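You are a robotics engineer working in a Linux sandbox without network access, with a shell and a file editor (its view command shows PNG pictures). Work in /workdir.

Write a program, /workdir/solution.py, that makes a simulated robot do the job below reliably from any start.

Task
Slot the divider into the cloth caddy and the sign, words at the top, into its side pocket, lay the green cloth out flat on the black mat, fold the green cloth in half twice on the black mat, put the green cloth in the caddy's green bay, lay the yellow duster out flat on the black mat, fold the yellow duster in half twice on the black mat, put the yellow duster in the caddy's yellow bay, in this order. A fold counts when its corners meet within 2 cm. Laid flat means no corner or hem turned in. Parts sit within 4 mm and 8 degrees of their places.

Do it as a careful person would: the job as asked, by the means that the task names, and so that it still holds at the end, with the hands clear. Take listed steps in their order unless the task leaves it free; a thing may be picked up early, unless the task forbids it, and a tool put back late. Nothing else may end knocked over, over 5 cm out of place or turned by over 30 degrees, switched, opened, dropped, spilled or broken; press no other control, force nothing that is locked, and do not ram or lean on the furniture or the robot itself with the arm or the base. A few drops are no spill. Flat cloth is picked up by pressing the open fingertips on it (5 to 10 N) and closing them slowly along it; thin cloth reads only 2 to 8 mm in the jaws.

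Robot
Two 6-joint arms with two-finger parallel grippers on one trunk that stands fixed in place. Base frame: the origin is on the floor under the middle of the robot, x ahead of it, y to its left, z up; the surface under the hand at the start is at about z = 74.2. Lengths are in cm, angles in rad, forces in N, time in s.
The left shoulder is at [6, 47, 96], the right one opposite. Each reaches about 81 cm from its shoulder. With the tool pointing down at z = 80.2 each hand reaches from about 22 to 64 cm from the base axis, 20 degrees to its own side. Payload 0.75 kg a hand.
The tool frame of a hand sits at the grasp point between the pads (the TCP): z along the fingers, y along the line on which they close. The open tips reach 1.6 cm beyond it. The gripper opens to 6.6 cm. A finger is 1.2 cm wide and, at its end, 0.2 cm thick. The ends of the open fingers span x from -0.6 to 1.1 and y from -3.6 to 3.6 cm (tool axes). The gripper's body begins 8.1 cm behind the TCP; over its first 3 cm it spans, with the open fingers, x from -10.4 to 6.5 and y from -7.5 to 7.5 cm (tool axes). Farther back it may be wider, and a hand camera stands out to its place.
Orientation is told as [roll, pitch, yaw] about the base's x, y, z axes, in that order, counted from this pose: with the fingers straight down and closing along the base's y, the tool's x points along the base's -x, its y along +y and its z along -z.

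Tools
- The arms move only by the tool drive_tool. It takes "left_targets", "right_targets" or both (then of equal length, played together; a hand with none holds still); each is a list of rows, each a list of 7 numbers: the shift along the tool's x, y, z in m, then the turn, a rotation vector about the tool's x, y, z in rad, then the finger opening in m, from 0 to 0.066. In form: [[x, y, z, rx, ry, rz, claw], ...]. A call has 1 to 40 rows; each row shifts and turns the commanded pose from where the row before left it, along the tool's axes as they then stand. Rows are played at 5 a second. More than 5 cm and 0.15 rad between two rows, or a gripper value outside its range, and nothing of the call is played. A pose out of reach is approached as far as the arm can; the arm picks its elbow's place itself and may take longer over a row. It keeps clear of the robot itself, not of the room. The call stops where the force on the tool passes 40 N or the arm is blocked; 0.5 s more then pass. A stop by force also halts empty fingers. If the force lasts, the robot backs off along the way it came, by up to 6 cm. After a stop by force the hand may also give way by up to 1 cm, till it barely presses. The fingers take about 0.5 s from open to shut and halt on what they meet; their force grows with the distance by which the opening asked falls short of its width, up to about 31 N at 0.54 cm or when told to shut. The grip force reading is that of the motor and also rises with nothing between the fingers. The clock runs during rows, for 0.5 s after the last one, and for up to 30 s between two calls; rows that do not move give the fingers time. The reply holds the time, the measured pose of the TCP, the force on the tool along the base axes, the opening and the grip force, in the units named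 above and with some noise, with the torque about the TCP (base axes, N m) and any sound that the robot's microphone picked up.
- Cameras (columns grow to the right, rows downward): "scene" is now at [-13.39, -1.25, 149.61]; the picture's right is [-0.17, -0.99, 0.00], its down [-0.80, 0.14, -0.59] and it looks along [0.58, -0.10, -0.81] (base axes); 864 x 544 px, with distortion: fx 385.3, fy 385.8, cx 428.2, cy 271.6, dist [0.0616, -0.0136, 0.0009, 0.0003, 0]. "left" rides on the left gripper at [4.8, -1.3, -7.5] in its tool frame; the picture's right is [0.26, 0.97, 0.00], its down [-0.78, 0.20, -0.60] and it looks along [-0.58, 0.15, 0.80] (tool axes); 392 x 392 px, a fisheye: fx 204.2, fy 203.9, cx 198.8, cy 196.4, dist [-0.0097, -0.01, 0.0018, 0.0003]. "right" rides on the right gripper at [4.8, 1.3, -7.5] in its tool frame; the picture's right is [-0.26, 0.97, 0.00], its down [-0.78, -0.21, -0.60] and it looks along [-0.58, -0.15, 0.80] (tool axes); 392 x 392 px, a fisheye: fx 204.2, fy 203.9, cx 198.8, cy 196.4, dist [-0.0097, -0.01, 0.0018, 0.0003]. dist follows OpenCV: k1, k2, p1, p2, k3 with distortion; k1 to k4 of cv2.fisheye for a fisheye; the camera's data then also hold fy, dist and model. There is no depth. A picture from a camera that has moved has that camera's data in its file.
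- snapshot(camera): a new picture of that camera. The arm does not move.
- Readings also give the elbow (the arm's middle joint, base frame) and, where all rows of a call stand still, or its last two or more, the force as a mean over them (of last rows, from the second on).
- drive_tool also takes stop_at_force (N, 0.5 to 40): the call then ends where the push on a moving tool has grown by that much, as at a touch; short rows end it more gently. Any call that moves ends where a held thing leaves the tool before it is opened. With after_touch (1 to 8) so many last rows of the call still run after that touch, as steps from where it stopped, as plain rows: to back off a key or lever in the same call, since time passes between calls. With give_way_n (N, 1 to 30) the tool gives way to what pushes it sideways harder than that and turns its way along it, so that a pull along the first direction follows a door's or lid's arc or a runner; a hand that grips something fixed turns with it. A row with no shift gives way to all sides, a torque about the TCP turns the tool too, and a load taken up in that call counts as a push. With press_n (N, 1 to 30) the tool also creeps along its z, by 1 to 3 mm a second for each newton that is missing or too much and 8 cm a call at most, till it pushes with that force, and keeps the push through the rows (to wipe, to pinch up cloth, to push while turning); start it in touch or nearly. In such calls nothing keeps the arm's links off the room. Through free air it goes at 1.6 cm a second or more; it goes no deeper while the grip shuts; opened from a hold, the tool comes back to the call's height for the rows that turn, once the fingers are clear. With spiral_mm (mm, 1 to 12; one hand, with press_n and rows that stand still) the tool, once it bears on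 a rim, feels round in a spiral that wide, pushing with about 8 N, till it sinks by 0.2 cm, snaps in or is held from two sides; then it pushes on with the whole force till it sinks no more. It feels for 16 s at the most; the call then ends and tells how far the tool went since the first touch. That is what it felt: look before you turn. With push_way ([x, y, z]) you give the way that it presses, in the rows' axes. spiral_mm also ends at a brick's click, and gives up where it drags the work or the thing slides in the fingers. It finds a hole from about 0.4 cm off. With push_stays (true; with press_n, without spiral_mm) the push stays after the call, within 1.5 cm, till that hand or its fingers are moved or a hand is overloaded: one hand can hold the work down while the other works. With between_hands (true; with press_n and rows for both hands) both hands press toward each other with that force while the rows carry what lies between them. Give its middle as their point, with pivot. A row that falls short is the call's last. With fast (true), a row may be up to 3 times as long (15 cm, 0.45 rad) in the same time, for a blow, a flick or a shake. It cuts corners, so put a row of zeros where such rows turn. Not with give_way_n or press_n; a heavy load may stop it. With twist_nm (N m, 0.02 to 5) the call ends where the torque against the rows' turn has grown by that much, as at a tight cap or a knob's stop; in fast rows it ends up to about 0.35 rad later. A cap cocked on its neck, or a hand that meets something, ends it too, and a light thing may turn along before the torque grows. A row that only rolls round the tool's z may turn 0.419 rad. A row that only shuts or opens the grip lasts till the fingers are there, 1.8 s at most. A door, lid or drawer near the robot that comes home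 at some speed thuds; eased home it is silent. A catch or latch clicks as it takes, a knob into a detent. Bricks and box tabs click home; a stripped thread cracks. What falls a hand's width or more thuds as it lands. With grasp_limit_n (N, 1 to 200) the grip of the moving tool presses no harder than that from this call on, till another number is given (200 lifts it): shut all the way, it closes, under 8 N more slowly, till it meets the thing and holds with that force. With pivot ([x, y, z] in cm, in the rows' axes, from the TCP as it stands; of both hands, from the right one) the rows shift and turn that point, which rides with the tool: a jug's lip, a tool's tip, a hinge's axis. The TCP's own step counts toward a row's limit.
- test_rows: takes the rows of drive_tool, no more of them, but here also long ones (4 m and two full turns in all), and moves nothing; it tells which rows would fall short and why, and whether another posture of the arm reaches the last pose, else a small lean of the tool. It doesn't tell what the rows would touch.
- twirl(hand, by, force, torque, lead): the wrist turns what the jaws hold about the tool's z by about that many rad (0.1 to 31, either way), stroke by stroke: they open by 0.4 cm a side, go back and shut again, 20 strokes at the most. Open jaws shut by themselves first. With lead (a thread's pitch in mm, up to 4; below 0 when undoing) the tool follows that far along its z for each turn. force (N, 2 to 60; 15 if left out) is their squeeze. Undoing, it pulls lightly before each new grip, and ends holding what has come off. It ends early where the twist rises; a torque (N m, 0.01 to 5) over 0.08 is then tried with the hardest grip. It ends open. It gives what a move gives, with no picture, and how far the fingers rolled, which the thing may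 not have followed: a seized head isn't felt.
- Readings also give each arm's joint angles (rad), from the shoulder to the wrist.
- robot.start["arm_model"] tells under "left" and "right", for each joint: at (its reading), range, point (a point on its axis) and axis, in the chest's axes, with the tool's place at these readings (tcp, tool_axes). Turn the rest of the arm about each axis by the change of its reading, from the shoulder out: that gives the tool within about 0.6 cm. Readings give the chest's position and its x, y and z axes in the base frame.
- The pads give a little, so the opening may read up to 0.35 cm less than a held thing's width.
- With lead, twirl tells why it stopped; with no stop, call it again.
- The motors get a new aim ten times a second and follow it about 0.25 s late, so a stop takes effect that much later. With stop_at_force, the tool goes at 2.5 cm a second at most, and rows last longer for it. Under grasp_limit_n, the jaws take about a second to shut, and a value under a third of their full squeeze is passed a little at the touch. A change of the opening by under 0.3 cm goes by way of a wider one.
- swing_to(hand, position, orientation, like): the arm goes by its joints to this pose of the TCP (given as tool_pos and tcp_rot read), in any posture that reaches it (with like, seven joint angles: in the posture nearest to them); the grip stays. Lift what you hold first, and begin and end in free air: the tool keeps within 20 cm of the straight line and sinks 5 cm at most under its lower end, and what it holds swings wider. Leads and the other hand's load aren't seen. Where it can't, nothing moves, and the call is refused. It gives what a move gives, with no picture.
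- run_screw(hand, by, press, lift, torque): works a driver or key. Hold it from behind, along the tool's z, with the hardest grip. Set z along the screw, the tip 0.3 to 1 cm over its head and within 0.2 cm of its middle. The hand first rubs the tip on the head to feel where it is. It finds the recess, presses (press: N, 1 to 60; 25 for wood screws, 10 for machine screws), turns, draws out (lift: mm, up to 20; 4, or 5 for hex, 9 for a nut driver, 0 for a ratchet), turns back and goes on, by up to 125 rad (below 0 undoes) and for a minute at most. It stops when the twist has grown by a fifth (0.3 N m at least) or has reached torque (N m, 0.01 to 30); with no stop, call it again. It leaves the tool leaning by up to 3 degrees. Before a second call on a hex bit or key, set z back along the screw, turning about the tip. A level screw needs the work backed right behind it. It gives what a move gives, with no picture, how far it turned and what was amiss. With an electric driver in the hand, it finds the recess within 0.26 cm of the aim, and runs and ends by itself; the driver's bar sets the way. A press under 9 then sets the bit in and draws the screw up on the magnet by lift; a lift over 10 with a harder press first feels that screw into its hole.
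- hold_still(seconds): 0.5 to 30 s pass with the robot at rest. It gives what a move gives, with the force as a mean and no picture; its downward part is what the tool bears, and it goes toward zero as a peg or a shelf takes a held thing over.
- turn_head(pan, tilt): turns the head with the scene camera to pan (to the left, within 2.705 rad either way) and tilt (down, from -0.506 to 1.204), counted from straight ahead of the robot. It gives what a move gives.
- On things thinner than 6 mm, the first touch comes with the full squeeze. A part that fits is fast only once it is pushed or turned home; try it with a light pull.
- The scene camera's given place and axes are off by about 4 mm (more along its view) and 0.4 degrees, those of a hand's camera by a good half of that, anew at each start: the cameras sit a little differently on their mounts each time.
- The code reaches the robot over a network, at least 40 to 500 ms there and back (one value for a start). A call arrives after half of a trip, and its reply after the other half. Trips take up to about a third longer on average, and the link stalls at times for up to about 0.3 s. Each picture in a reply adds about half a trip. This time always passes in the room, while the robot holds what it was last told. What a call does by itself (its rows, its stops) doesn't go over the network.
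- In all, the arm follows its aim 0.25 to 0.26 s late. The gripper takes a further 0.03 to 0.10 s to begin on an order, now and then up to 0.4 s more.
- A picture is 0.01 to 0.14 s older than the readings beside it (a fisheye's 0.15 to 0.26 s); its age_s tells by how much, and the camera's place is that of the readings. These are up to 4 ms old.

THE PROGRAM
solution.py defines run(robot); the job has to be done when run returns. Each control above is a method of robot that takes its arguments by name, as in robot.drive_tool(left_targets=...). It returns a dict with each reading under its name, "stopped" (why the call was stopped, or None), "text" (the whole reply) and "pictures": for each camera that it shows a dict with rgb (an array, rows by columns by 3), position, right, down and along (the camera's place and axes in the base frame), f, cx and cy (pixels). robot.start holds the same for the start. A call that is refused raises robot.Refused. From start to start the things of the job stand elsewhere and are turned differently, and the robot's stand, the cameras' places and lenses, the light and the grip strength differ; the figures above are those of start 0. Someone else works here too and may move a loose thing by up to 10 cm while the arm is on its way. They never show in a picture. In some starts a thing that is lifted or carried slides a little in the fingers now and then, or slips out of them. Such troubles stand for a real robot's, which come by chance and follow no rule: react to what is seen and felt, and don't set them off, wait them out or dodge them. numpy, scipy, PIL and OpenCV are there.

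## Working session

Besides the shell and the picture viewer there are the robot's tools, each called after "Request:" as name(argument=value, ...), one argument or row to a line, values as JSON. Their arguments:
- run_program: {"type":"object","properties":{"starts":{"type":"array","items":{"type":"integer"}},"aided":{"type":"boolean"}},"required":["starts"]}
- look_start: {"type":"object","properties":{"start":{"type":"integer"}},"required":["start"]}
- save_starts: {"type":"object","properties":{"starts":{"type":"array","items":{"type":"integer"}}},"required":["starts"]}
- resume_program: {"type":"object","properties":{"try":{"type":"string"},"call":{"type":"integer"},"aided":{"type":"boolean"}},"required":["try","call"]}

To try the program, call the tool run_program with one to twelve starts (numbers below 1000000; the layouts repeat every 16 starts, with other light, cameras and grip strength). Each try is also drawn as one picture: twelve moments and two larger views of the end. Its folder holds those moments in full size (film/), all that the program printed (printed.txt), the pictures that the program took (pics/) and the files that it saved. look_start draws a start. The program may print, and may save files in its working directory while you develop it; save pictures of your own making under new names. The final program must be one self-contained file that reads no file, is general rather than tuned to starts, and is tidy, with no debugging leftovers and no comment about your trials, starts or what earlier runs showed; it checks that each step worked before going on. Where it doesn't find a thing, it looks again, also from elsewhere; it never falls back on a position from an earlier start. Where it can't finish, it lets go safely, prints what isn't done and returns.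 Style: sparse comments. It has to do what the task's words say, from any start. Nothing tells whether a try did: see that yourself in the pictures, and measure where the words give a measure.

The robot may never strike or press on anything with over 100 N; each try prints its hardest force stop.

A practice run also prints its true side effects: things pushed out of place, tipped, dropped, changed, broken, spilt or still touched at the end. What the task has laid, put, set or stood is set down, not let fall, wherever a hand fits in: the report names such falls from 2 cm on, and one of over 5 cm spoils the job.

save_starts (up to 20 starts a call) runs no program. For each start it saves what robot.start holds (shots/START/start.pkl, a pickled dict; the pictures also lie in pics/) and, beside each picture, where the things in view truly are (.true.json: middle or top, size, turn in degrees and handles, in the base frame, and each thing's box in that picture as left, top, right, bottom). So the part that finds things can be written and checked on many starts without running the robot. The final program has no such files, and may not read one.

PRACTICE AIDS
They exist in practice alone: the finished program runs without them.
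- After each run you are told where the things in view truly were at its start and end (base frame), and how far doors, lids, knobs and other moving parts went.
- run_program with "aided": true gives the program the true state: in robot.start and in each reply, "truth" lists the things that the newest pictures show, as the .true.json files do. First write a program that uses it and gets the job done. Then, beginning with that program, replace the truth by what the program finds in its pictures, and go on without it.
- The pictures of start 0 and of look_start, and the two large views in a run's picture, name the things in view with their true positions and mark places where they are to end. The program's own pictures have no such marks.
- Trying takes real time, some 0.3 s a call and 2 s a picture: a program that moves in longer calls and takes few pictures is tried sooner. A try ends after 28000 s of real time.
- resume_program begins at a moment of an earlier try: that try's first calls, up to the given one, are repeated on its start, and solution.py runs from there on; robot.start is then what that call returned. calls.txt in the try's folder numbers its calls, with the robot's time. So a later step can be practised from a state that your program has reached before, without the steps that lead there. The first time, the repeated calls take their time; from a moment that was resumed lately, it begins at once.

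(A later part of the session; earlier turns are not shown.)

Request:
run_program(
  starts=[112,113,114,115,116,117,118,119,120,121,122,123],
  aided=true,
)

```text
start 112: the program ran to its end; ended at 1277 s after 548 calls; force stops 1, the hardest at 43 N; side effects: wipes green is still touched; picture: runs/089_start112/film.png
truly, at the start (base frame, cm): red divider middle [49.1, -4.4, 76.7], turned -99.0 degrees; white sign middle [39.9, -11.1, 77.7], turned -113.0 degrees; green cloth middle [36.3, 24.5, 76.8], its own corners [[39.5, 33.0, 74.5], [32.6, 26.1, 74.3], [31.8, 15.7, 74.4], [36.8, 34.6, 78.0]], 19% lying open; black mat top [47.7, -6.5, 74.2], turned -90.0 degrees; caddy's green bay top [38.4, -36.0, 74.4], turned -90.0 degrees; yellow duster middle [56.7, 24.0, 75.5], its own corners [[58.2, 31.0, 74.1], [60.7, 19.9, 74.1], [59.5, 19.0, 77.2], [52.8, 35.1, 74.2]], 31% lying open; caddy's yellow bay top [57.6, -36.0, 74.4], turned -90.0 degrees; cloth caddy middle [48.0, -37.0, 76.0], turned -90.0 degrees
truly, at the end (base frame, cm): red divider middle [47.0, -15.5, 74.8], turned -126.0 degrees; white sign middle [37.4, 0.5, 78.1], turned 147.0 degrees; green cloth middle [34.5, -31.3, 80.5], its own corners [[35.5, -21.0, 74.5], [33.2, -22.8, 74.5], [39.5, -35.1, 81.7], [34.9, -38.1, 81.1]], 20% lying open; black mat top [47.7, -6.5, 74.2], turned -90.0 degrees; caddy's green bay top [34.9, 14.4, 74.6], turned -123.0 degrees; yellow duster middle [56.7, 24.0, 75.5], its own corners [[58.2, 31.0, 74.1], [60.7, 19.9, 74.1], [59.5, 19.0, 77.2], [52.8, 35.1, 74.2]], 31% lying open; caddy's yellow bay top [51.0, 3.9, 74.6], turned -123.0 degrees; cloth caddy middle [42.4, 8.3, 76.2], turned -123.0 degrees
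CRASH

start 113: the program ran to its end; ended at 1270 s after 647 calls; force stops 0; side effects: none; picture: runs/089_start113/film.png
truly, at the start (base frame, cm): red divider middle [52.1, -8.3, 76.7], turned -116.0 degrees; white sign middle [42.7, -10.6, 77.7], turned -76.0 degrees; green cloth middle [37.1, 18.4, 77.0], its own corners [[42.8, 25.4, 74.6], [33.9, 20.5, 74.3], [29.9, 11.3, 74.8], [40.1, 28.1, 79.7]], 20% lying open; black mat top [47.7, -6.5, 74.2], turned -90.0 degrees; caddy's green bay top [38.4, -36.0, 74.4], turned -90.0 degrees; yellow duster middle [56.7, 24.0, 75.5], its own corners [[58.2, 31.0, 74.1], [60.7, 19.9, 74.1], [59.5, 19.0, 77.2], [52.8, 35.1, 74.2]], 31% lying open; caddy's yellow bay top [57.6, -36.0, 74.4], turned -90.0 degrees; cloth caddy middle [48.0, -37.0, 76.0], turned -90.0 degrees
truly, at the end (base frame, cm): red divider middle [48.1, -35.9, 76.9], turned -90.0 degrees; white sign middle [48.0, -46.3, 77.9], turned -180.0 degrees; green cloth middle [41.5, -11.0, 75.4], its own corners [[35.9, -4.9, 76.8], [32.4, -7.8, 74.5], [34.4, -4.3, 75.0], [36.3, -2.9, 75.0]], 31% lying open; black mat top [47.7, -6.5, 74.2], turned -90.0 degrees; caddy's green bay top [38.4, -36.0, 74.4], turned -90.0 degrees; yellow duster middle [58.4, -34.6, 75.2], its own corners [[51.8, -29.2, 76.1], [51.8, -27.1, 74.7], [56.9, -27.2, 78.1], [52.4, -31.7, 75.0]], 28% lying open; caddy's yellow bay top [57.6, -36.0, 74.4], turned -90.0 degrees; cloth caddy middle [48.0, -37.0, 76.0], turned -90.0 degrees
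CRASH

start 114: the program ran to its end; ended at 1251 s after 576 calls; force stops 0; side effects: wipes yellow is still touched; picture: runs/089_start114/film.png
truly, at the start (base frame, cm): red divider middle [54.6, -0.7, 76.7], turned -90.0 degrees; white sign middle [50.0, 8.1, 77.7], turned -125.0 degrees; green cloth middle [38.3, 35.3, 77.0], its own corners [[44.4, 42.5, 74.8], [35.5, 38.1, 74.3], [31.3, 28.3, 74.3], [43.6, 43.6, 78.7]], 19% lying open; black mat top [47.7, 3.5, 74.2], turned -90.0 degrees; caddy's green bay top [38.4, -26.0, 74.4], turned -90.0 degrees; yellow duster middle [56.7, 34.0, 75.5], its own corners [[58.2, 41.0, 74.1], [60.7, 29.9, 74.1], [59.5, 29.0, 77.2], [52.8, 45.1, 74.2]], 31% lying open; caddy's yellow bay top [57.6, -26.0, 74.4], turned -90.0 degrees; light switch middle [78.7, -65.0, 115.0], turned to 9.0 degrees (shut -9.0, open 9.0)
truly, at the end (base frame, cm): red divider middle [48.0, -26.0, 76.9], turned -90.0 degrees; white sign middle [48.0, -36.4, 77.9], turned -180.0 degrees; green cloth middle [37.3, -25.7, 75.5], its own corners [[31.9, -19.7, 77.0], [29.7, -21.9, 77.4], [30.6, -18.3, 75.2], [31.1, -17.5, 74.7]], 29% lying open; black mat top [47.7, 3.5, 74.2], turned -90.0 degrees; caddy's green bay top [38.4, -26.0, 74.4], turned -90.0 degrees; yellow duster middle [47.8, 9.0, 74.9], its own corners [[52.6, -9.7, 76.2], [34.5, 9.0, 74.6], [52.0, 28.4, 76.1], [37.9, 11.1, 74.3]], 45% lying open; caddy's yellow bay top [57.6, -26.0, 74.4], turned -90.0 degrees; cloth caddy middle [48.0, -27.0, 76.0], turned -90.0 degrees
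truly, parts that move: light switch turns from -9 (shut) to 9 (open) degrees: 9 at the start, 9 to 9 on the way, 9 at the end
CRASH

start 115: the program ran to its end; ended at 1296 s after 663 calls; force stops 0; side effects: none; picture: runs/089_start115/film.png
truly, at the start (base frame, cm): red divider middle [53.5, 7.5, 76.7], turned -82.0 degrees; white sign middle [49.8, -9.1, 77.7], turned -130.0 degrees; green cloth middle [37.9, 29.4, 76.9], its own corners [[43.7, 36.2, 74.7], [35.7, 32.0, 74.3], [30.5, 24.0, 74.4], [44.0, 36.7, 76.0]], 19% lying open; black mat top [47.7, 3.5, 74.2], turned -90.0 degrees; caddy's green bay top [38.4, -26.0, 74.4], turned -90.0 degrees; yellow duster middle [56.7, 34.0, 75.5], its own corners [[58.2, 41.0, 74.1], [60.7, 29.9, 74.1], [59.5, 29.0, 77.2], [52.8, 45.1, 74.2]], 31% lying open; caddy's yellow bay top [57.6, -26.0, 74.4], turned -90.0 degrees; light switch middle [78.7, -65.0, 115.0], turned to 9.0 degrees (shut -9.0, open 9.0)
truly, at the end (base frame, cm): red divider middle [47.9, -26.1, 76.9], turned -90.0 degrees; white sign middle [48.1, -36.4, 77.9], turned 180.0 degrees; green cloth middle [37.7, -1.9, 75.4], its own corners [[29.0, 2.2, 75.0], [30.5, 4.4, 74.8], [31.9, 5.2, 74.5], [30.3, 3.5, 76.1]], 29% lying open; black mat top [47.7, 3.5, 74.2], turned -90.0 degrees; caddy's green bay top [38.4, -26.0, 74.4], turned -90.0 degrees; yellow duster middle [58.5, -23.5, 75.0], its own corners [[52.8, -17.1, 76.8], [52.9, -17.3, 76.8], [55.5, -18.3, 78.8], [55.1, -17.1, 77.4]], 26% lying open; caddy's yellow bay top [57.6, -26.0, 74.4], turned -90.0 degrees; cloth caddy middle [48.0, -27.0, 76.0], turned -90.0 degrees
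truly, parts that move: light switch turns from -9 (shut) to 9 (open) degrees: 9 at the start, 9 to 9 on the way, 9 at the end
CRASH

start 116: the program ran to its end; ended at 1256 s after 530 calls; force stops 0; side effects: wipes yellow is still touched; picture: runs/089_start116/film.png
truly, at the start (base frame, cm): red divider middle [50.3, -5.5, 76.7], turned -102.0 degrees; white sign middle [47.7, -19.6, 77.7], turned -121.0 degrees; green cloth middle [38.2, 26.6, 76.8], its own corners [[44.0, 34.7, 75.1], [35.5, 30.0, 74.3], [30.8, 21.4, 74.3], [45.0, 33.8, 75.9]], 20% lying open; black mat top [47.7, -6.5, 74.2], turned -90.0 degrees; caddy's green bay top [38.4, -36.0, 74.4], turned -90.0 degrees; yellow duster middle [56.7, 24.0, 75.5], its own corners [[58.2, 31.0, 74.1], [60.7, 19.9, 74.1], [59.5, 19.0, 77.2], [52.8, 35.1, 74.2]], 31% lying open; caddy's yellow bay top [57.6, -36.0, 74.4], turned -90.0 degrees; cloth caddy middle [48.0, -37.0, 76.0], turned -90.0 degrees
truly, at the end (base frame, cm): red divider middle [48.1, -36.0, 76.9], turned -90.0 degrees; white sign middle [48.1, -46.4, 77.9], turned 180.0 degrees; green cloth middle [38.1, -35.0, 75.6], its own corners [[33.5, -28.3, 76.4], [29.8, -30.9, 76.7], [31.7, -27.7, 75.9], [31.6, -27.3, 75.4]], 28% lying open; black mat top [47.7, -6.5, 74.2], turned -90.0 degrees; caddy's green bay top [38.4, -36.0, 74.4], turned -90.0 degrees; yellow duster middle [37.6, 14.5, 75.1], its own corners [[30.2, -2.6, 75.8], [40.7, 7.3, 74.8], [37.3, 32.2, 76.0], [41.0, 12.1, 74.3]], 40% lying open; caddy's yellow bay top [57.6, -36.0, 74.4], turned -90.0 degrees; cloth caddy middle [48.0, -37.0, 76.0], turned -90.0 degrees
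CRASH

start 117: the program ran to its end; ended at 1271 s after 647 calls; force stops 0; side effects: none; picture: runs/089_start117/film.png
truly, at the start (base frame, cm): red divider middle [43.9, -0.2, 76.7], turned -58.0 degrees; white sign middle [56.0, -16.7, 77.7], turned -87.0 degrees; green cloth middle [33.7, 26.4, 76.7], its own corners [[39.6, 34.0, 74.8], [31.0, 29.6, 74.3], [26.1, 21.7, 74.3], [40.2, 34.3, 76.1]], 20% lying open; black mat top [47.7, -6.5, 74.2], turned -90.0 degrees; caddy's green bay top [38.4, -36.0, 74.4], turned -90.0 degrees; yellow duster middle [59.9, 22.6, 75.5], its own corners [[60.9, 30.7, 74.1], [64.0, 18.6, 74.1], [60.6, 22.3, 78.0], [54.4, 32.9, 74.2]], 29% lying open; caddy's yellow bay top [57.6, -36.0, 74.4], turned -90.0 degrees
truly, at the end (base frame, cm): red divider middle [48.0, -36.0, 76.9], turned -90.0 degrees; white sign middle [48.1, -46.4, 77.9], turned -180.0 degrees; green cloth middle [38.8, -35.2, 75.6], its own corners [[33.8, -28.5, 76.7], [34.8, -27.3, 76.3], [32.3, -27.8, 75.2], [31.9, -28.6, 75.8]], 29% lying open; black mat top [47.7, -6.5, 74.2], turned -90.0 degrees; caddy's green bay top [38.4, -36.0, 74.4], turned -90.0 degrees; yellow duster middle [40.3, -10.5, 75.3], its own corners [[31.8, -9.8, 74.4], [33.9, -5.2, 75.4], [34.5, -3.5, 74.7], [34.2, -5.0, 74.9]], 27% lying open; caddy's yellow bay top [57.6, -36.0, 74.4], turned -90.0 degrees; cloth caddy middle [48.0, -37.0, 76.0], turned -90.0 degrees
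CRASH

start 118: the program ran to its end; ended at 1276 s after 658 calls; force stops 7, the hardest at 40 N; side effects: none; picture: runs/089_start118/film.png
truly, at the start (base frame, cm): red divider middle [54.7, -0.6, 76.7], turned -116.0 degrees; white sign middle [42.1, -18.2, 77.7], turned -108.0 degrees; green cloth middle [37.4, 25.9, 76.9], its own corners [[43.6, 32.7, 74.4], [35.0, 28.3, 74.3], [30.1, 21.3, 74.7], [41.3, 35.4, 78.7]], 20% lying open; black mat top [47.7, -6.5, 74.2], turned -90.0 degrees; caddy's green bay top [38.4, -36.0, 74.4], turned -90.0 degrees; yellow duster middle [56.7, 24.0, 75.5], its own corners [[58.2, 31.0, 74.1], [60.7, 20.0, 74.1], [59.5, 19.0, 77.2], [52.7, 35.1, 74.2]], 31% lying open; caddy's yellow bay top [57.6, -36.0, 74.4], turned -90.0 degrees; cloth caddy middle [48.0, -37.0, 76.0], turned -90.0 degrees
truly, at the end (base frame, cm): red divider middle [48.1, -36.1, 76.9], turned -90.0 degrees; white sign middle [48.1, -46.4, 77.9], turned 180.0 degrees; green cloth middle [40.0, -3.5, 75.2], its own corners [[52.8, -5.4, 74.5], [29.5, -13.8, 74.9], [35.7, 12.8, 75.0], [31.2, -3.9, 75.3]], 54% lying open; black mat top [47.7, -6.5, 74.2], turned -90.0 degrees; caddy's green bay top [38.4, -36.0, 74.4], turned -90.0 degrees; yellow duster middle [57.1, -35.6, 75.2], its own corners [[51.8, -29.2, 75.3], [50.2, -31.6, 74.5], [51.7, -28.4, 74.5], [50.5, -29.3, 75.4]], 24% lying open; caddy's yellow bay top [57.6, -36.0, 74.4], turned -90.0 degrees; cloth caddy middle [48.0, -37.0, 76.0], turned -90.0 degrees
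CRASH

start 119: the program ran to its end; ended at 1255 s after 654 calls; force stops 0; side effects: none; picture: runs/089_start119/film.png
truly, at the start (base frame, cm): red divider middle [51.0, -12.0, 76.7], turned -112.0 degrees; white sign middle [42.6, -7.8, 77.7], turned -126.0 degrees; green cloth middle [38.3, 17.8, 77.0], its own corners [[44.5, 24.8, 74.5], [35.6, 20.0, 74.3], [31.2, 13.0, 74.5], [42.3, 27.3, 79.6]], 20% lying open; caddy's green bay top [38.4, -36.0, 74.4], turned -90.0 degrees; yellow duster middle [56.7, 24.0, 75.5], its own corners [[58.2, 31.0, 74.1], [60.7, 20.0, 74.1], [59.5, 19.0, 77.2], [52.7, 35.1, 74.2]], 31% lying open; caddy's yellow bay top [57.6, -36.0, 74.4], turned -90.0 degrees; cloth caddy middle [48.0, -37.0, 76.0], turned -90.0 degrees
truly, at the end (base frame, cm): red divider middle [48.1, -36.0, 76.9], turned -90.0 degrees; white sign middle [48.1, -46.3, 77.9], turned 179.0 degrees; green cloth middle [47.1, -8.5, 75.0], its own corners [[36.5, -7.1, 74.5], [50.0, -26.1, 77.2], [33.4, -6.3, 74.9], [56.1, 9.1, 75.7]], 53% lying open; black mat top [47.7, -6.5, 74.2], turned -90.0 degrees; caddy's green bay top [38.4, -36.0, 74.4], turned -90.0 degrees; yellow duster middle [58.1, -32.7, 75.2], its own corners [[54.9, -27.5, 76.2], [54.7, -27.7, 79.5], [52.4, -28.0, 78.9], [52.9, -28.0, 76.7]], 26% lying open; caddy's yellow bay top [57.6, -36.0, 74.4], turned -90.0 degrees; cloth caddy middle [48.0, -37.0, 76.0], turned -90.0 degrees
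CRASH

start 120: the program ran to its end; ended at 1256 s after 706 calls; force stops 0; side effects: wipes green is still touched; picture: runs/089_start120/film.png
truly, at the start (base frame, cm): red divider middle [52.8, -5.1, 76.7], turned -94.0 degrees; white sign middle [48.5, 0.2, 77.7], turned -69.0 degrees; green cloth middle [34.3, 30.0, 76.9], its own corners [[40.6, 36.7, 74.5], [31.8, 32.2, 74.3], [26.2, 25.2, 74.9], [38.2, 39.3, 77.9]], 20% lying open; black mat top [47.7, -1.5, 74.2], turned -90.0 degrees; caddy's green bay top [38.4, -31.0, 74.4], turned -90.0 degrees; yellow duster middle [63.1, 30.5, 75.7], its own corners [[66.1, 37.8, 74.1], [66.4, 25.7, 74.1], [62.4, 30.7, 77.0], [60.3, 42.1, 74.3]], 31% lying open; caddy's yellow bay top [57.6, -31.0, 74.4], turned -90.0 degrees; cloth caddy middle [48.0, -32.0, 76.0], turned -90.0 degrees
truly, at the end (base frame, cm): red divider middle [48.1, -30.8, 76.9], turned -90.0 degrees; white sign middle [48.1, -41.2, 77.9], turned 180.0 degrees; green cloth middle [36.8, -16.1, 75.2], its own corners [[49.1, -20.2, 76.7], [31.3, -21.4, 74.9], [22.8, -16.8, 69.4], [28.6, -21.1, 76.1]], 40% lying open; black mat top [47.7, -1.5, 74.2], turned -90.0 degrees; caddy's green bay top [38.4, -30.9, 74.4], turned -90.0 degrees; yellow duster middle [63.1, 30.5, 75.7], its own corners [[66.1, 37.8, 74.1], [66.4, 25.7, 74.1], [62.4, 30.7, 77.0], [60.3, 42.1, 74.3]], 31% lying open; caddy's yellow bay top [57.6, -30.9, 74.4], turned -90.0 degrees; cloth caddy middle [48.0, -32.0, 76.0], turned -90.0 degrees
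CRASH

start 121: the program ran to its end; ended at 1282 s after 628 calls; force stops 0; side effects: none; picture: runs/089_start121/film.png
truly, at the start (base frame, cm): red divider middle [57.9, -12.5, 76.7], turned -65.0 degrees; white sign middle [49.6, -6.8, 77.7], turned -86.0 degrees; green cloth middle [34.9, 25.7, 76.9], its own corners [[38.7, 34.1, 74.7], [31.5, 27.7, 74.3], [29.7, 17.9, 74.3], [35.9, 35.7, 77.7]], 19% lying open; black mat top [47.7, -6.5, 74.2], turned -90.0 degrees; caddy's green bay top [38.4, -36.0, 74.4], turned -90.0 degrees; yellow duster middle [56.7, 24.0, 75.5], its own corners [[58.2, 31.0, 74.1], [60.7, 20.0, 74.1], [59.5, 19.0, 77.2], [52.7, 35.1, 74.2]], 31% lying open; caddy's yellow bay top [57.6, -36.0, 74.4], turned -90.0 degrees; cloth caddy middle [48.0, -37.0, 76.0], turned -90.0 degrees
truly, at the end (base frame, cm): red divider middle [48.1, -35.9, 76.9], turned -90.0 degrees; white sign middle [48.1, -46.3, 77.9], turned 180.0 degrees; green cloth middle [43.8, -4.6, 74.6], its own corners [[31.4, 8.1, 74.5], [30.6, -18.2, 75.3], [58.0, -17.7, 74.5], [55.9, 10.0, 74.6]], 94% lying open; black mat top [47.7, -6.5, 74.2], turned -90.0 degrees; caddy's green bay top [38.4, -36.0, 74.4], turned -90.0 degrees; yellow duster middle [57.8, -33.5, 75.0], its own corners [[52.4, -27.3, 77.2], [53.8, -27.7, 76.8], [55.6, -27.5, 78.4], [52.5, -27.1, 76.8]], 26% lying open; caddy's yellow bay top [57.6, -36.0, 74.4], turned -90.0 degrees; cloth caddy middle [48.0, -37.0, 76.0], turned -90.0 degrees
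CRASH

start 122: the program ran to its end; ended at 1273 s after 682 calls; force stops 0; side effects: none; picture: runs/089_start122/film.png
truly, at the start (base frame, cm): red divider middle [53.1, -14.4, 76.7], turned -117.0 degrees; white sign middle [37.4, -13.2, 77.7], turned -107.0 degrees; green cloth middle [35.9, 27.9, 77.1], its own corners [[40.4, 35.6, 74.7], [33.0, 29.7, 74.3], [29.6, 21.7, 74.5], [40.9, 36.5, 77.8]], 19% lying open; black mat top [47.7, -6.5, 74.2], turned -90.0 degrees; caddy's green bay top [38.4, -36.0, 74.4], turned -90.0 degrees; yellow duster middle [56.7, 24.0, 75.5], its own corners [[58.2, 31.0, 74.1], [60.7, 19.9, 74.1], [59.5, 19.0, 77.2], [52.8, 35.1, 74.2]], 31% lying open; caddy's yellow bay top [57.6, -36.0, 74.4], turned -90.0 degrees; cloth caddy middle [48.0, -37.0, 76.0], turned -90.0 degrees
truly, at the end (base frame, cm): red divider middle [48.1, -35.9, 76.9], turned -90.0 degrees; white sign middle [48.0, -46.2, 77.9], turned -180.0 degrees; green cloth middle [38.5, -35.0, 75.6], its own corners [[30.8, -29.0, 75.8], [32.9, -27.3, 76.9], [33.6, -28.9, 76.8], [29.8, -31.8, 76.5]], 30% lying open; black mat top [47.7, -6.5, 74.2], turned -90.0 degrees; caddy's green bay top [38.4, -36.0, 74.4], turned -90.0 degrees; yellow duster middle [35.4, -12.1, 75.7], its own corners [[30.3, -16.3, 74.3], [37.3, -12.4, 74.3], [32.7, -3.1, 74.3], [35.0, -1.5, 74.3]], 23% lying open; caddy's yellow bay top [57.6, -36.0, 74.4], turned -90.0 degrees; cloth caddy middle [48.0, -37.0, 76.0], turned -90.0 degrees
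CRASH

start 123: the program ran to its end; ended at 1283 s after 531 calls; force stops 4, the hardest at 41 N; side effects: wipes green is still touched; picture: runs/089_start123/film.png
truly, at the start (base frame, cm): red divider middle [44.3, -0.7, 76.7], turned -91.0 degrees; white sign middle [54.5, -16.9, 77.7], turned -75.0 degrees; green cloth middle [37.9, 28.5, 77.0], its own corners [[42.5, 36.0, 74.4], [34.8, 30.4, 74.3], [31.6, 21.8, 74.3], [40.4, 38.1, 77.6]], 18% lying open; caddy's green bay top [38.4, -36.0, 74.4], turned -90.0 degrees; yellow duster middle [56.7, 24.0, 75.5], its own corners [[58.2, 31.0, 74.1], [60.7, 19.9, 74.1], [59.5, 19.0, 77.2], [52.8, 35.1, 74.2]], 31% lying open; caddy's yellow bay top [57.6, -36.0, 74.4], turned -90.0 degrees; cloth caddy middle [48.0, -37.0, 76.0], turned -90.0 degrees
truly, at the end (base frame, cm): red divider middle [47.3, -17.4, 74.8], turned -110.0 degrees; white sign middle [50.4, -49.8, 77.9], turned -170.0 degrees; green cloth middle [34.6, -32.3, 80.6], its own corners [[29.0, -41.1, 80.9], [28.1, -36.7, 80.7], [33.7, -20.4, 74.5], [38.1, -21.7, 75.0]], 27% lying open; black mat top [47.7, -6.5, 74.2], turned -90.0 degrees; caddy's green bay top [39.3, -41.4, 74.4], turned -80.0 degrees; yellow duster middle [56.7, 24.0, 75.5], its own corners [[58.2, 31.0, 74.1], [60.7, 19.9, 74.1], [59.5, 19.0, 77.2], [52.8, 35.1, 74.2]], 31% lying open; caddy's yellow bay top [58.2, -38.0, 74.4], turned -80.0 degrees; cloth caddy middle [48.9, -40.7, 76.0], turned -80.0 degrees
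CRASH
```

```bash
cd /workdir; for s in 112 113 114 115 116 117 118 119 120 121 122 123; do echo "== $s"; grep -E '^M (g|y) (f1|f2h|stow)|^M   (OP|vertex|mishap|AGAIN)|^M CYCLE|^M PLATES' runs/089_start$s/log.txt | cut -c1-150 | sed 's/^M //'; done
```

```text
== 112
PLATES 134.4
CYCLE 0 [] {'vbite': 3.2, 'top': 0, 'tow': 13, 'tcant': 0.4, 'scforce': 5}
g f1 176 t326 WORST 3.9 [-0.4  0.2  0.7] [3.3 2.1 0.5] box [17.2 32.7] at [-11.8 -20.9]
  AGAIN
  mishap 372 stopped in row 3 (right hand): the force on the tool passed 
== 113
PLATES 119.9
CYCLE 0 [0, 1] {'vbite': 3.2, 'top': 0, 'tow': 13, 'tcant': 0.4, 'scforce': 5}
  mishap 109 the cloth is not where it was seen
g f1 153 t297 WORST 1.0 [-0.5 -0.6  0.6] [-0.2 -0.3  0.5] box [15.5 28.1] at [-17.5   2.2]
g f2h 184 t352 XY 4.5 3d 4.6 [-2.1 -1.9  0.2] [-0.3  0.   0.5] [0.9 1.5 0.7] box [16.  16.3] at [-16.8   7.9]
  OP 0
  vertex 0.73 1.3
g f2h 204 t384 XY 3.9 3d 3.9 [-2.6 -1.6  0.1] [-1.3 -0.3  0.3] [0.5 0.7 0.8] box [15.1 16. ] at [-12.4   4.1]
  OP 1
  vertex 0.86 0.7
g f2h 223 t419 XY 4.1 3d 4.2 [-0.1 -2.6  0. ] [-0.1 -2.7  0.6] [1.2 1.2 1.1] box [15.2 16.2] at [-19.4  -2.5]
  vertex 0.76 1.1
g stow 240 t449 XY 4.0 3d 4.0 [-2.5 -2.2  0. ] [-2.8 -2.5  0.4] [ 0.9 -1.1  1.1] box [15.5 16.7] at [-7.   7.2]
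CYCLE 1 [0, 1] {'vbite': 3.2, 'top': 0, 'tow': 13, 'tcant': 0.4, 'scforce': 5}
  mishap 273 the cloth is not where it was seen
y f1 395 t776 WORST 2.3 [-1.1  0.3  0.2] [-2.1  0.   1. ] box [14.5 27.8] at [-16.5   2.8]
y f2h 421 t831 XY 2.5 3d 2.6 [-1.1  0.1  0.2] [-0.2 -1.7  0.8] [-0.4  0.8  1.4] box [14.3 15.4] at [-15.9   7.8]
  OP 0
  vertex 0.3 1.5
y f2h 441 t863 XY 3.9 3d 4.4 [-0.2  2.1  0.6] [-3.   0.3  0.6] [-2.1  3.3  2. ] box [14.4 15.2] at [-9.8  2.3]
  OP 1
  vertex 0.4 1.2
y f2h 460 t897 XY 5.9 3d 6.0 [1.4 4.  0.2] [ 2.7 -1.8  0.7] [0.7 0.1 1.8] box [14.9 16.5] at [-17.3  -1. ]
  vertex 0.33 1.8
y stow 477 t928 XY 6.4 3d 7.1 [ 0.6 -4.6  0.3] [ 0.  -2.1  1.4] [ 5.1 -0.1  3.4] box [14.4 16.3] at [-4.5  7.3]
CYCLE 2 [1, 0] {'vbite': 4.2, 'top': 0, 'tow': 13, 'tcant': 0.4, 'scforce': 5}
g f1 579 t1147 WORST 1.3 [-0.3 -0.2  0.5] [-0.5  0.3  1.2] box [14.8 28.6] at [-16.8   2.3]
g f2h 610 t1203 XY 2.9 3d 3.5 [-1.2 -0.6  0.2] [-0.1 -1.1  0.9] [1.3 0.9 2.2] box [15.5 15.6] at [-16.4   8.9]
  OP 1
  vertex 0.79 1.0
g f2h 630 t1239 XY 4.7 3d 4.7 [-0.6  4.7  0. ] [-0.7  3.6  0.2] [0.8 4.  1.9] box [16.  16.4] at [-19.7  -1.9]
  OP 0
  vertex 0.82 1.4
== 114
PLATES 170.3
CYCLE 0 [1, 0] {'vbite': 3.2, 'top': 0, 'tow': 13, 'tcant': 0.4, 'scforce': 5}
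g f1 247 t530 WORST 1.4 [1.1 0.8 0.3] [-0.7  0.4  0.4] box [15.6 28.6] at [-17.4  -3.7]
g f2h 278 t594 XY 2.7 3d 3.1 [-1.   0.1  0.2] [-0.8  1.4  1.1] [0.5 2.4 1.7] box [15.2 15.9] at [-17.2  -0.5]
  OP 1
  vertex 0.76 1.5
g f2h 299 t633 XY 5.3 3d 5.3 [0.9 3.7 0.2] [ 0.4 -1.6  0.7] [0.8 2.5 1.3] box [15.9 16.9] at [-20.   -7.4]
  OP 0
  vertex 0.81 2.1
  AGAIN
g f1 382 t815 WORST 1.2 [-0.3 -0.1  1. ] [-0.2  0.3  1.1] box [14.9 28.1] at [-17.6  -3.8]
g f2h 414 t874 XY 3.6 3d 3.7 [-1.  -0.8  0.5] [-0.9 -3.4  1.2] [ 1.1 -0.4  2.2] box [15.5 15.6] at [-17.4  -1. ]
  vertex 0.84 1.7
g stow 432 t907 XY 4.6 3d 5.3 [-0.5 -0.8  0.5] [ 0.8 -2.2  2.3] [-1.4 -4.4  2.7] box [16.  16.3] at [-7.9  6.8]
CYCLE 1 [1, 0] {'vbite': 3.2, 'top': 0, 'tow': 13, 'tcant': 0.4, 'scforce': 5}
  mishap 465 the cloth is not where it was seen
  mishap 467 the cloth slipped
  mishap 489 the cloth is not where it was seen
  mishap 495 the cloth is not where it was seen
  mishap 501 the cloth is not where it was seen
  mishap 552 the cloth is not where it was seen
== 115
PLATES 123.0
CYCLE 0 [] {'vbite': 3.2, 'top': 10, 'tow': 9, 'tcant': 0.4, 'scforce': 5}
g f1 187 t340 WORST 0.7 [-0.1  0.   0.5] [-0.5  0.2  0.5] box [14.9 28. ] at [-17.8  -4.3]
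g f2h 218 t391 XY 2.7 3d 2.8 [1.9 1.6 0.1] [-0.3  0.   0.8] [0.8 1.7 1.5] box [15.  15.9] at [-17.   -0.4]
  vertex 0.75 0.4
g stow 237 t418 XY 2.8 3d 2.9 [-0.1 -0.2  0.8] [2.3 1.2 1.2] [1.1 0.7 1.5] box [15.2 15.3] at [-6.   7.9]
CYCLE 1 [] {'vbite': 3.2, 'top': 10, 'tow': 9, 'tcant': 0.4, 'scforce': 5}
y f1 504 t1004 WORST 1.9 [-0.3 -0.9  0.4] [ 1.  -0.7  1.4] box [14.  28.3] at [-17.1  -4.3]
y f2h 531 t1054 XY 3.1 3d 3.4 [2.  1.5 0. ] [ 0.2 -1.   0.2] [1.8 1.3 2.1] box [14.5 15.1] at [-15.9  -1.1]
  vertex 0.41 0.4
y stow 550 t1081 XY 3.0 3d 3.6 [ 0.1 -0.2  0. ] [2.3 0.  0.6] [ 2.7 -1.2  2. ] box [14.2 14.4] at [-3.4  8.6]
CYCLE 2 [0, 1] {'vbite': 4.2, 'top': 10, 'tow': 9, 'tcant': 0.4, 'scforce': 5}
g f1 634 t1249 WORST 0.8 [-0.2  0.3  0.7] [-0.4  0.5  0.5] box [15.4 28.2] at [-17.7  -3.5]
== 116
PLATES 146.0
CYCLE 0 [0, 1] {'vbite': 3.2, 'top': 10, 'tow': 9, 'tcant': 0.4, 'scforce': 5}
g f1 165 t368 WORST 1.3 [-0.7 -0.2  1.1] [-0.1  0.4  0.5] box [15.4 28.3] at [-17.5   2. ]
g f2h 194 t431 XY 3.2 3d 3.4 [-1.6 -2.1  0.6] [-1.7 -2.7  1.3] [-0.2 -1.6  1.6] box [15.5 15.6] at [-16.9   7.2]
  OP 0
  vertex 0.81 1.7
  AGAIN
g f1 309 t710 WORST 1.0 [-0.5  0.   0.5] [-0.4  0.4  0.8] box [14.9 28.4] at [-17.1   1.9]
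g f2h 338 t776 XY 4.0 3d 4.0 [-1.2 -0.9  0.5] [-1.8 -2.   0.9] [0.9 1.  0.9] box [15.3 16.1] at [-16.8   7.8]
  OP 1
  vertex 0.76 0.7
g f2h 358 t819 XY 4.8 3d 4.8 [ 0.6 -3.3  0.5] [ 0.2 -0.3  0.5] [1.4 1.4 0.8] box [15.4 16. ] at [-20.2  -2. ]
  vertex 0.83 1.2
g stow 377 t857 XY 4.5 3d 4.5 [ 0.1 -0.4  0.5] [ 1.9 -1.   1. ] [-1.8 -3.6  1.3] box [15.8 16.7] at [-7.   7.5]
CYCLE 1 [0, 1] {'vbite': 3.2, 'top': 10, 'tow': 9, 'tcant': 0.4, 'scforce': 5}
  mishap 418 the cloth slipped
y f1 483 t1128 WORST 3.3 [ 3.2 -0.9  0. ] [-0.1  0.5  0.2] box [17.2 26.3] at [-10.   35.6]
  AGAIN
  mishap 485 the cloth is not where it was seen
== 117
PLATES 128.2
CYCLE 0 [1, 0] {'vbite': 3.2, 'top': 10, 'tow': 9, 'tcant': 0.4, 'scforce': 5}
g f1 161 t286 WORST 0.8 [-0.5 -0.2  0.6] [-0.4 -0.1  0.6] box [16.  27.8] at [-17.    1.9]
g f2h 190 t337 XY 2.7 3d 2.9 [-1.8 -1.3  0.2] [-0.5  0.5  0.6] [-0.3  0.9  1.4] box [15.4 15.6] at [-17.6   7.4]
  OP 1
  vertex 0.68 0.8
g f2h 211 t373 XY 3.5 3d 3.7 [-0.1 -2.3  0.1] [ 0.  -1.7  0.7] [1.2 1.  1.3] box [14.7 15.7] at [-19.6  -3.4]
  OP 0
  vertex 0.79 1.0
g f2h 232 t407 XY 3.2 3d 3.3 [2.5 1.3 0.2] [-0.2 -0.5  0.7] [2.3 0.3 1.7] box [15. 16.] at [-13.5   2.9]
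  vertex 0.79 1.3
g stow 250 t436 XY 3.2 3d 3.2 [-0.4 -0.8  0.6] [2.5 0.5 1.1] [ 1.5 -0.7  1.5] box [15.6 16.1] at [-5.2  8. ]
CYCLE 1 [1, 0] {'vbite': 3.2, 'top': 10, 'tow': 9, 'tcant': 0.4, 'scforce': 5}
y f1 394 t761 WORST 0.7 [ 0.5 -0.4  0.2] [ 0.1 -0.1  0.5] box [14.4 27.8] at [-17.   2.]
y f2h 421 t812 XY 3.6 3d 3.7 [2.3 0.9 0.1] [3.1 1.8 0.8] [2.1 1.1 0.9] box [14.4 16.1] at [-16.3   7.4]
  OP 1
  vertex 0.29 0.9
  AGAIN
  mishap 450 the cloth slipped
  mishap 521 the cloth slipped
y f1 598 t1184 WORST 2.1 [-0.1  1.3  0.1] [-1.3  1.6  0.1] box [14.8 28.5] at [-16.8   1.2]
y f2h 628 t1241 XY 2.7 3d 2.8 [ 0.2 -0.7  0.2] [2.4 0.9 0.7] [1.  0.  1.2] box [14.9 15. ] at [-15.5   8.2]
  OP 0
  vertex 0.25 0.9
== 118
PLATES 113.5
CYCLE 0 [] {'vbite': 4.2, 'top': 0, 'tow': 13, 'tcant': 0.4, 'scforce': 5}
g f1 147 t258 WORST 0.9 [-0.3 -0.3  0.5] [-0.4 -0.3  0.8] box [15.4 28.5] at [-17.    2.3]
g f2h 176 t308 XY 2.9 3d 3.4 [2.  1.5 0.4] [1.2 0.4 1. ] [2.  2.1 1.8] box [15.1 15.3] at [-16.3   6.4]
  vertex 0.92 0.5
g stow 194 t339 XY 3.3 3d 3.4 [1.9 0.5 0.5] [ 0.8 -0.6  0.6] [3.  1.4 0.8] box [16.  16.2] at [-7.4  7.7]
CYCLE 1 [] {'vbite': 4.2, 'top': 0, 'tow': 13, 'tcant': 0.4, 'scforce': 5}
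y f1 288 t551 WORST 1.5 [0.5 0.4 1.4] [-0.1  1.2  0. ] box [14.4 28.2] at [-16.6   2.6]
y f2h 319 t611 XY 3.0 3d 3.0 [-0.6 -0.8  0.1] [1.7 1.1 0.3] [0.1 0.5 0.5] box [14.3 14.7] at [-15.5   5.3]
  vertex 0.44 2.0
y stow 337 t641 XY 3.5 3d 3.5 [1.5 3.2 0. ] [1.6 2.4 0.8] [0.3 2.3 0.9] box [14.  14.9] at [-6.8  6.4]
CYCLE 2 [0, 1] {'vbite': 3.2, 'top': 0, 'tow': 13, 'tcant': 0.4, 'scforce': 5}
  mishap 361 the cloth slipped
g f1 428 t837 WORST 1.9 [1.6 0.6 0.8] [-0.6  0.5  0.6] box [15.6 28.6] at [-16.7   2.6]
  AGAIN
g f1 540 t1064 WORST 0.8 [-0.7 -0.4  0.2] [-0.5  0.1  0.6] box [15.4 28.5] at [-16.8   2.9]
  mishap 562 stopped in row 7 (right hand): the force on the tool passed 
  AGAIN
  mishap 579 the cloth slipped
  mishap 593 the cloth slipped
  mishap 606 the cloth slipped
  mishap 619 the cloth slipped
  mishap 631 stopped in row 10 (left hand): the force on the tool passed 
  mishap 649 stopped in row 13 (left hand): the force on the tool passed 
== 119
PLATES 111.2
CYCLE 0 [0, 1] {'vbite': 4.2, 'top': 0, 'tow': 13, 'tcant': 0.4, 'scforce': 5}
g f1 288 t552 WORST 0.8 [0.2 0.  0.5] [-0.4  0.4  0.5] box [15.7 28.4] at [-17.2   3. ]
g f2h 320 t612 XY 4.3 3d 4.3 [-1.3 -0.9  0.2] [0.5 3.  0.7] [-1.6 -0.2  1.8] box [15.8 16.8] at [-16.9   5.9]
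  OP 0
  vertex 0.84 1.8
g f2h 340 t642 XY 4.0 3d 4.1 [1.6 1.5 0.6] [-1.5  0.5  1.4] [1.5 3.2 1.8] box [16.  16.5] at [-12.5   2. ]
  OP 1
  vertex 0.84 1.6
g f2h 361 t677 XY 4.3 3d 4.3 [0.3 2.6 0.9] [-0.6 -1.6  1.3] [-0.1  0.8  2.4] box [14.9 16.2] at [-18.9  -2.1]
  vertex 0.86 0.7
g stow 380 t708 XY 4.3 3d 5.0 [-1.9 -1.9  0. ] [-1.4 -2.4  1.7] [-1.7 -3.9  2.7] box [16.1 16.5] at [-8.   5.4]
CYCLE 1 [0, 1] {'vbite': 4.2, 'top': 0, 'tow': 13, 'tcant': 0.4, 'scforce': 5}
y f1 473 t910 WORST 0.4 [ 0.1 -0.3  0.2] [ 0.  -0.3  0.3] box [14.  27.8] at [-17.2   3.6]
y f2h 507 t969 XY 4.2 3d 4.2 [3.2 1.4 0.1] [3.9 1.6 0.2] [2.8 0.1 1. ] box [14.4 16.2] at [-15.7   7.6]
  OP 0
  vertex 0.32 0.6
y f2h 528 t1000 XY 3.5 3d 3.6 [2.7 1.  0.1] [ 3.5 -0.4  0.5] [ 1.9 -1.3  1.2] box [14.6 15.7] at [-11.2   3.2]
  OP 1
  vertex 0.38 0.9
y f2h 547 t1033 XY 3.7 3d 3.7 [0.5 2.4 0.1] [3.5 1.2 0.3] [ 2.8 -0.3  1. ] box [15.7 16.2] at [-19.1  -0.2]
  vertex 0.25 1.3
y stow 565 t1063 XY 2.5 3d 3.7 [-2.  -0.5  0.5] [-2.5 -0.5  2.7] [-0.2 -0.2  3.3] box [15.7 15.9] at [-4.   8.2]
CYCLE 2 [1, 0] {'vbite': 3.2, 'top': 0, 'tow': 13, 'tcant': 0.4, 'scforce': 5}
  mishap 611 the cloth is not where it was seen
  mishap 626 the cloth slipped
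  mishap 650 the cloth is not where it was seen
== 120
PLATES 231.0
CYCLE 0 [1, 0] {'vbite': 4.2, 'top': 0, 'tow': 13, 'tcant': 0.4, 'scforce': 5}
g f1 294 t489 WORST 2.7 [-0.3 -1.7  0.9] [-2.1  1.7  0.3] box [15.8 29. ] at [-16.8  -2.7]
  mishap 317 stopped in row 1 (left hand): the arm was blocked (arm near 
  AGAIN
  mishap 347 the cloth slipped
g f1 427 t722 WORST 1.4 [-0.2 -0.1  1.4] [-0.5  0.3  0.7] box [14.7 28.5] at [-16.7  -2.6]
g f2h 461 t778 XY 3.6 3d 3.7 [-1.9 -2.5  1.1] [ 0.  -2.1  1.4] [ 1.2 -0.6  1.5] box [14.9 16.4] at [-16.9   2.8]
  OP 1
  vertex 0.88 0.8
g f2h 481 t809 XY 5.5 3d 5.7 [-0.4 -4.9  0.6] [ 1.9 -5.2  1.2] [ 2.1 -2.7  1.5] box [16.5 17.5] at [-19.3  -7.1]
  OP 0
  vertex 0.83 1.8
  AGAIN
  mishap 604 the cloth is not where it was seen
  mishap 639 the cloth is not where it was seen
== 121
PLATES 144.8
CYCLE 0 [] {'vbite': 4.2, 'top': 10, 'tow': 9, 'tcant': 0.4, 'scforce': 5}
  mishap 180 the cloth is not where it was seen
g f1 243 t478 WORST 1.6 [-0.9 -0.4  1.3] [-0.5  0.   1.1] box [15.1 28. ] at [-17.    2.4]
g f2h 274 t539 XY 2.6 3d 2.8 [-1.5 -0.7  0.2] [-2.1 -1.6  0.9] [-1.3 -0.5  2.1] box [14.7 15.5] at [-16.8   8.3]
  vertex 0.84 1.0
g stow 291 t568 XY 2.8 3d 3.7 [-1.4 -0.8  0.5] [-0.6 -1.4  2.3] [-1.8 -2.2  2.3] box [15.6 15.9] at [-8.   7.4]
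CYCLE 1 [] {'vbite': 4.2, 'top': 10, 'tow': 9, 'tcant': 0.4, 'scforce': 5}
y f1 387 t782 WORST 1.2 [-0.9 -0.3  0.6] [0.7 1.  0.1] box [14.2 27.7] at [-16.8   2.7]
y f2h 414 t836 XY 2.9 3d 2.9 [1.4 2.5 0.2] [-0.1  0.7  0.6] [1.1 0.5 0.8] box [14.4 15. ] at [-16.    7.6]
  vertex 0.34 0.4
y stow 432 t866 XY 3.2 3d 3.5 [-1.3  0.6  0. ] [-1.4  0.4  0.4] [1.8 0.2 1.6] box [14.5 15.3] at [-4.3  8.6]
CYCLE 2 [0, 1] {'vbite': 3.2, 'top': 10, 'tow': 9, 'tcant': 0.4, 'scforce': 5}
g f1 517 t1052 WORST 1.1 [-0.7 -0.4  0.8] [-0.1 -0.1  0.7] box [15.3 28.2] at [-16.9   2.2]
g f2h 546 t1110 XY 3.1 3d 3.1 [2.2 2.2 0.1] [0.5 1.3 0.9] [1.  1.9 1.7] box [14.8 15.6] at [-17.1   7.8]
  OP 0
  vertex 0.87 1.3
g f2h 566 t1143 XY 5.2 3d 5.2 [3.8 3.6 0. ] [0.2 0.5 0.4] [2.3 2.8 1.6] box [15.1 16.6] at [-14.2   0.6]
  OP 1
  vertex 0.81 1.6
  AGAIN
== 122
PLATES 107.1
CYCLE 0 [0, 1] {'vbite': 4.2, 'top': 10, 'tow': 9, 'tcant': 0.4, 'scforce': 5}
g f1 198 t377 WORST 0.9 [-0.5 -0.6  0.4] [ 0.4 -0.4  0.4] box [15.1 28.3] at [-17.    2.1]
g f2h 229 t430 XY 3.8 3d 3.9 [2.6 1.8 0.4] [3.  2.3 1. ] [1.9 0.8 1.1] box [15.1 16.4] at [-17.    6.3]
  OP 0
  vertex 0.9 2.0
g f2h 250 t460 XY 5.1 3d 5.2 [3.3 3.3 0.6] [4.5 2.4 0.8] [2.  1.  0.9] box [15.  16.9] at [-12.8   1.1]
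  OP 1
  vertex 0.9 0.9
g f2h 270 t494 XY 3.0 3d 3.1 [-0.2 -2.3  0.3] [ 1.4 -2.7  0.8] [ 2.3 -1.   1.3] box [15.6 16.4] at [-19.8  -2. ]
  vertex 0.87 1.6
g stow 287 t521 XY 3.9 3d 3.9 [-1.5  0.1  0.1] [-0.5  3.9  0.2] [-2.   2.7  0.2] box [16.2 17.6] at [-7.6  6.4]
CYCLE 1 [0, 1] {'vbite': 4.2, 'top': 10, 'tow': 9, 'tcant': 0.4, 'scforce': 5}
  mishap 306 the cloth slipped
y f1 384 t724 WORST 3.1 [0.9 1.2 0.2] [-2.8  1.2  0.7] box [15.2 28. ] at [-17.1   2.3]
y f2h 411 t775 XY 4.4 3d 4.4 [1.5 3.  0. ] [1.4 2.8 0.1] [1.5 4.1 0.8] box [15.1 15.5] at [-16.4   5.5]
  OP 0
  vertex 0.28 1.9
y f2h 431 t805 XY 4.1 3d 4.1 [0.9 3.  0.1] [1.7 3.7 0.4] [0.9 3.6 0.6] box [15. 15.] at [-12.7   1.4]
  OP 1
  vertex 0.31 1.4
y f2h 452 t839 XY 6.8 3d 6.8 [-0.9  6.7  0.7] [-2.   5.1  0.7] [-0.7  4.4  0.9] box [15.1 16.5] at [-18.2  -0.8]
  vertex 0.25 1.8
y stow 470 t867 XY 5.1 3d 6.4 [2.7 1.9 0.8] [4.8 1.7 3.9] [3.1 1.9 3.9] box [14.6 15.7] at [-3.8  7.5]
CYCLE 2 [1, 0] {'vbite': 3.2, 'top': 10, 'tow': 9, 'tcant': 0.4, 'scforce': 5}
  mishap 495 the cloth slipped
g f1 574 t1081 WORST 0.8 [-0.2 -0.2  0.8] [-0.1  0.   0.6] box [15.4 28.2] at [-17.6   2.4]
g f2h 603 t1133 XY 2.9 3d 3.2 [-1.7 -1.3  0.6] [-2.1 -2.   1.4] [-0.5  0.   1.9] box [14.9 15.7] at [-16.9   6.7]
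  OP 1
  vertex 0.76 0.4
g f2h 624 t1167 XY 4.9 3d 5.0 [ 0.1 -0.9  1. ] [ 0.7 -3.   1.5] [1.4 1.9 1.9] box [15.4 16.2] at [-19.6  -3.1]
  OP 0
  vertex 0.81 1.2
g f2h 645 t1201 XY 5.1 3d 5.1 [-2.2 -1.6  0.7] [-3.2 -3.4  1.4] [ 1.2 -0.9  1.9] box [15.8 16.8] at [-13.    3.2]
  vertex 0.81 2.2
g stow 663 t1229 XY 5.5 3d 5.5 [-1.  -2.8  0.7] [2.8 0.1 1. ] [2.1 1.7 1.1] box [16.7 17. ] at [-6.6  6.7]
CYCLE 3 [1, 0] {'vbite': 3.2, 'top': 10, 'tow': 9, 'tcant': 0.4, 'scforce': 5}
== 123
PLATES 134.3
CYCLE 0 [1, 0] {'vbite': 4.2, 'top': 10, 'tow': 9, 'tcant': 0.4, 'scforce': 5}
g f1 159 t358 WORST 1.8 [-0.3  0.4  1.1] [ 1.7 -0.4  0.6] box [18.2 33.6] at [-12.2 -22.2]
  AGAIN
  mishap 208 stopped in row 3 (right hand): the force on the tool passed 
  mishap 218 stopped in row 3 (right hand): the force on the tool passed 
  mishap 313 stopped in row 3 (right hand): the force on the tool passed 
  mishap 371 stopped in row 13 (left hand): the force on the tool passed 
```

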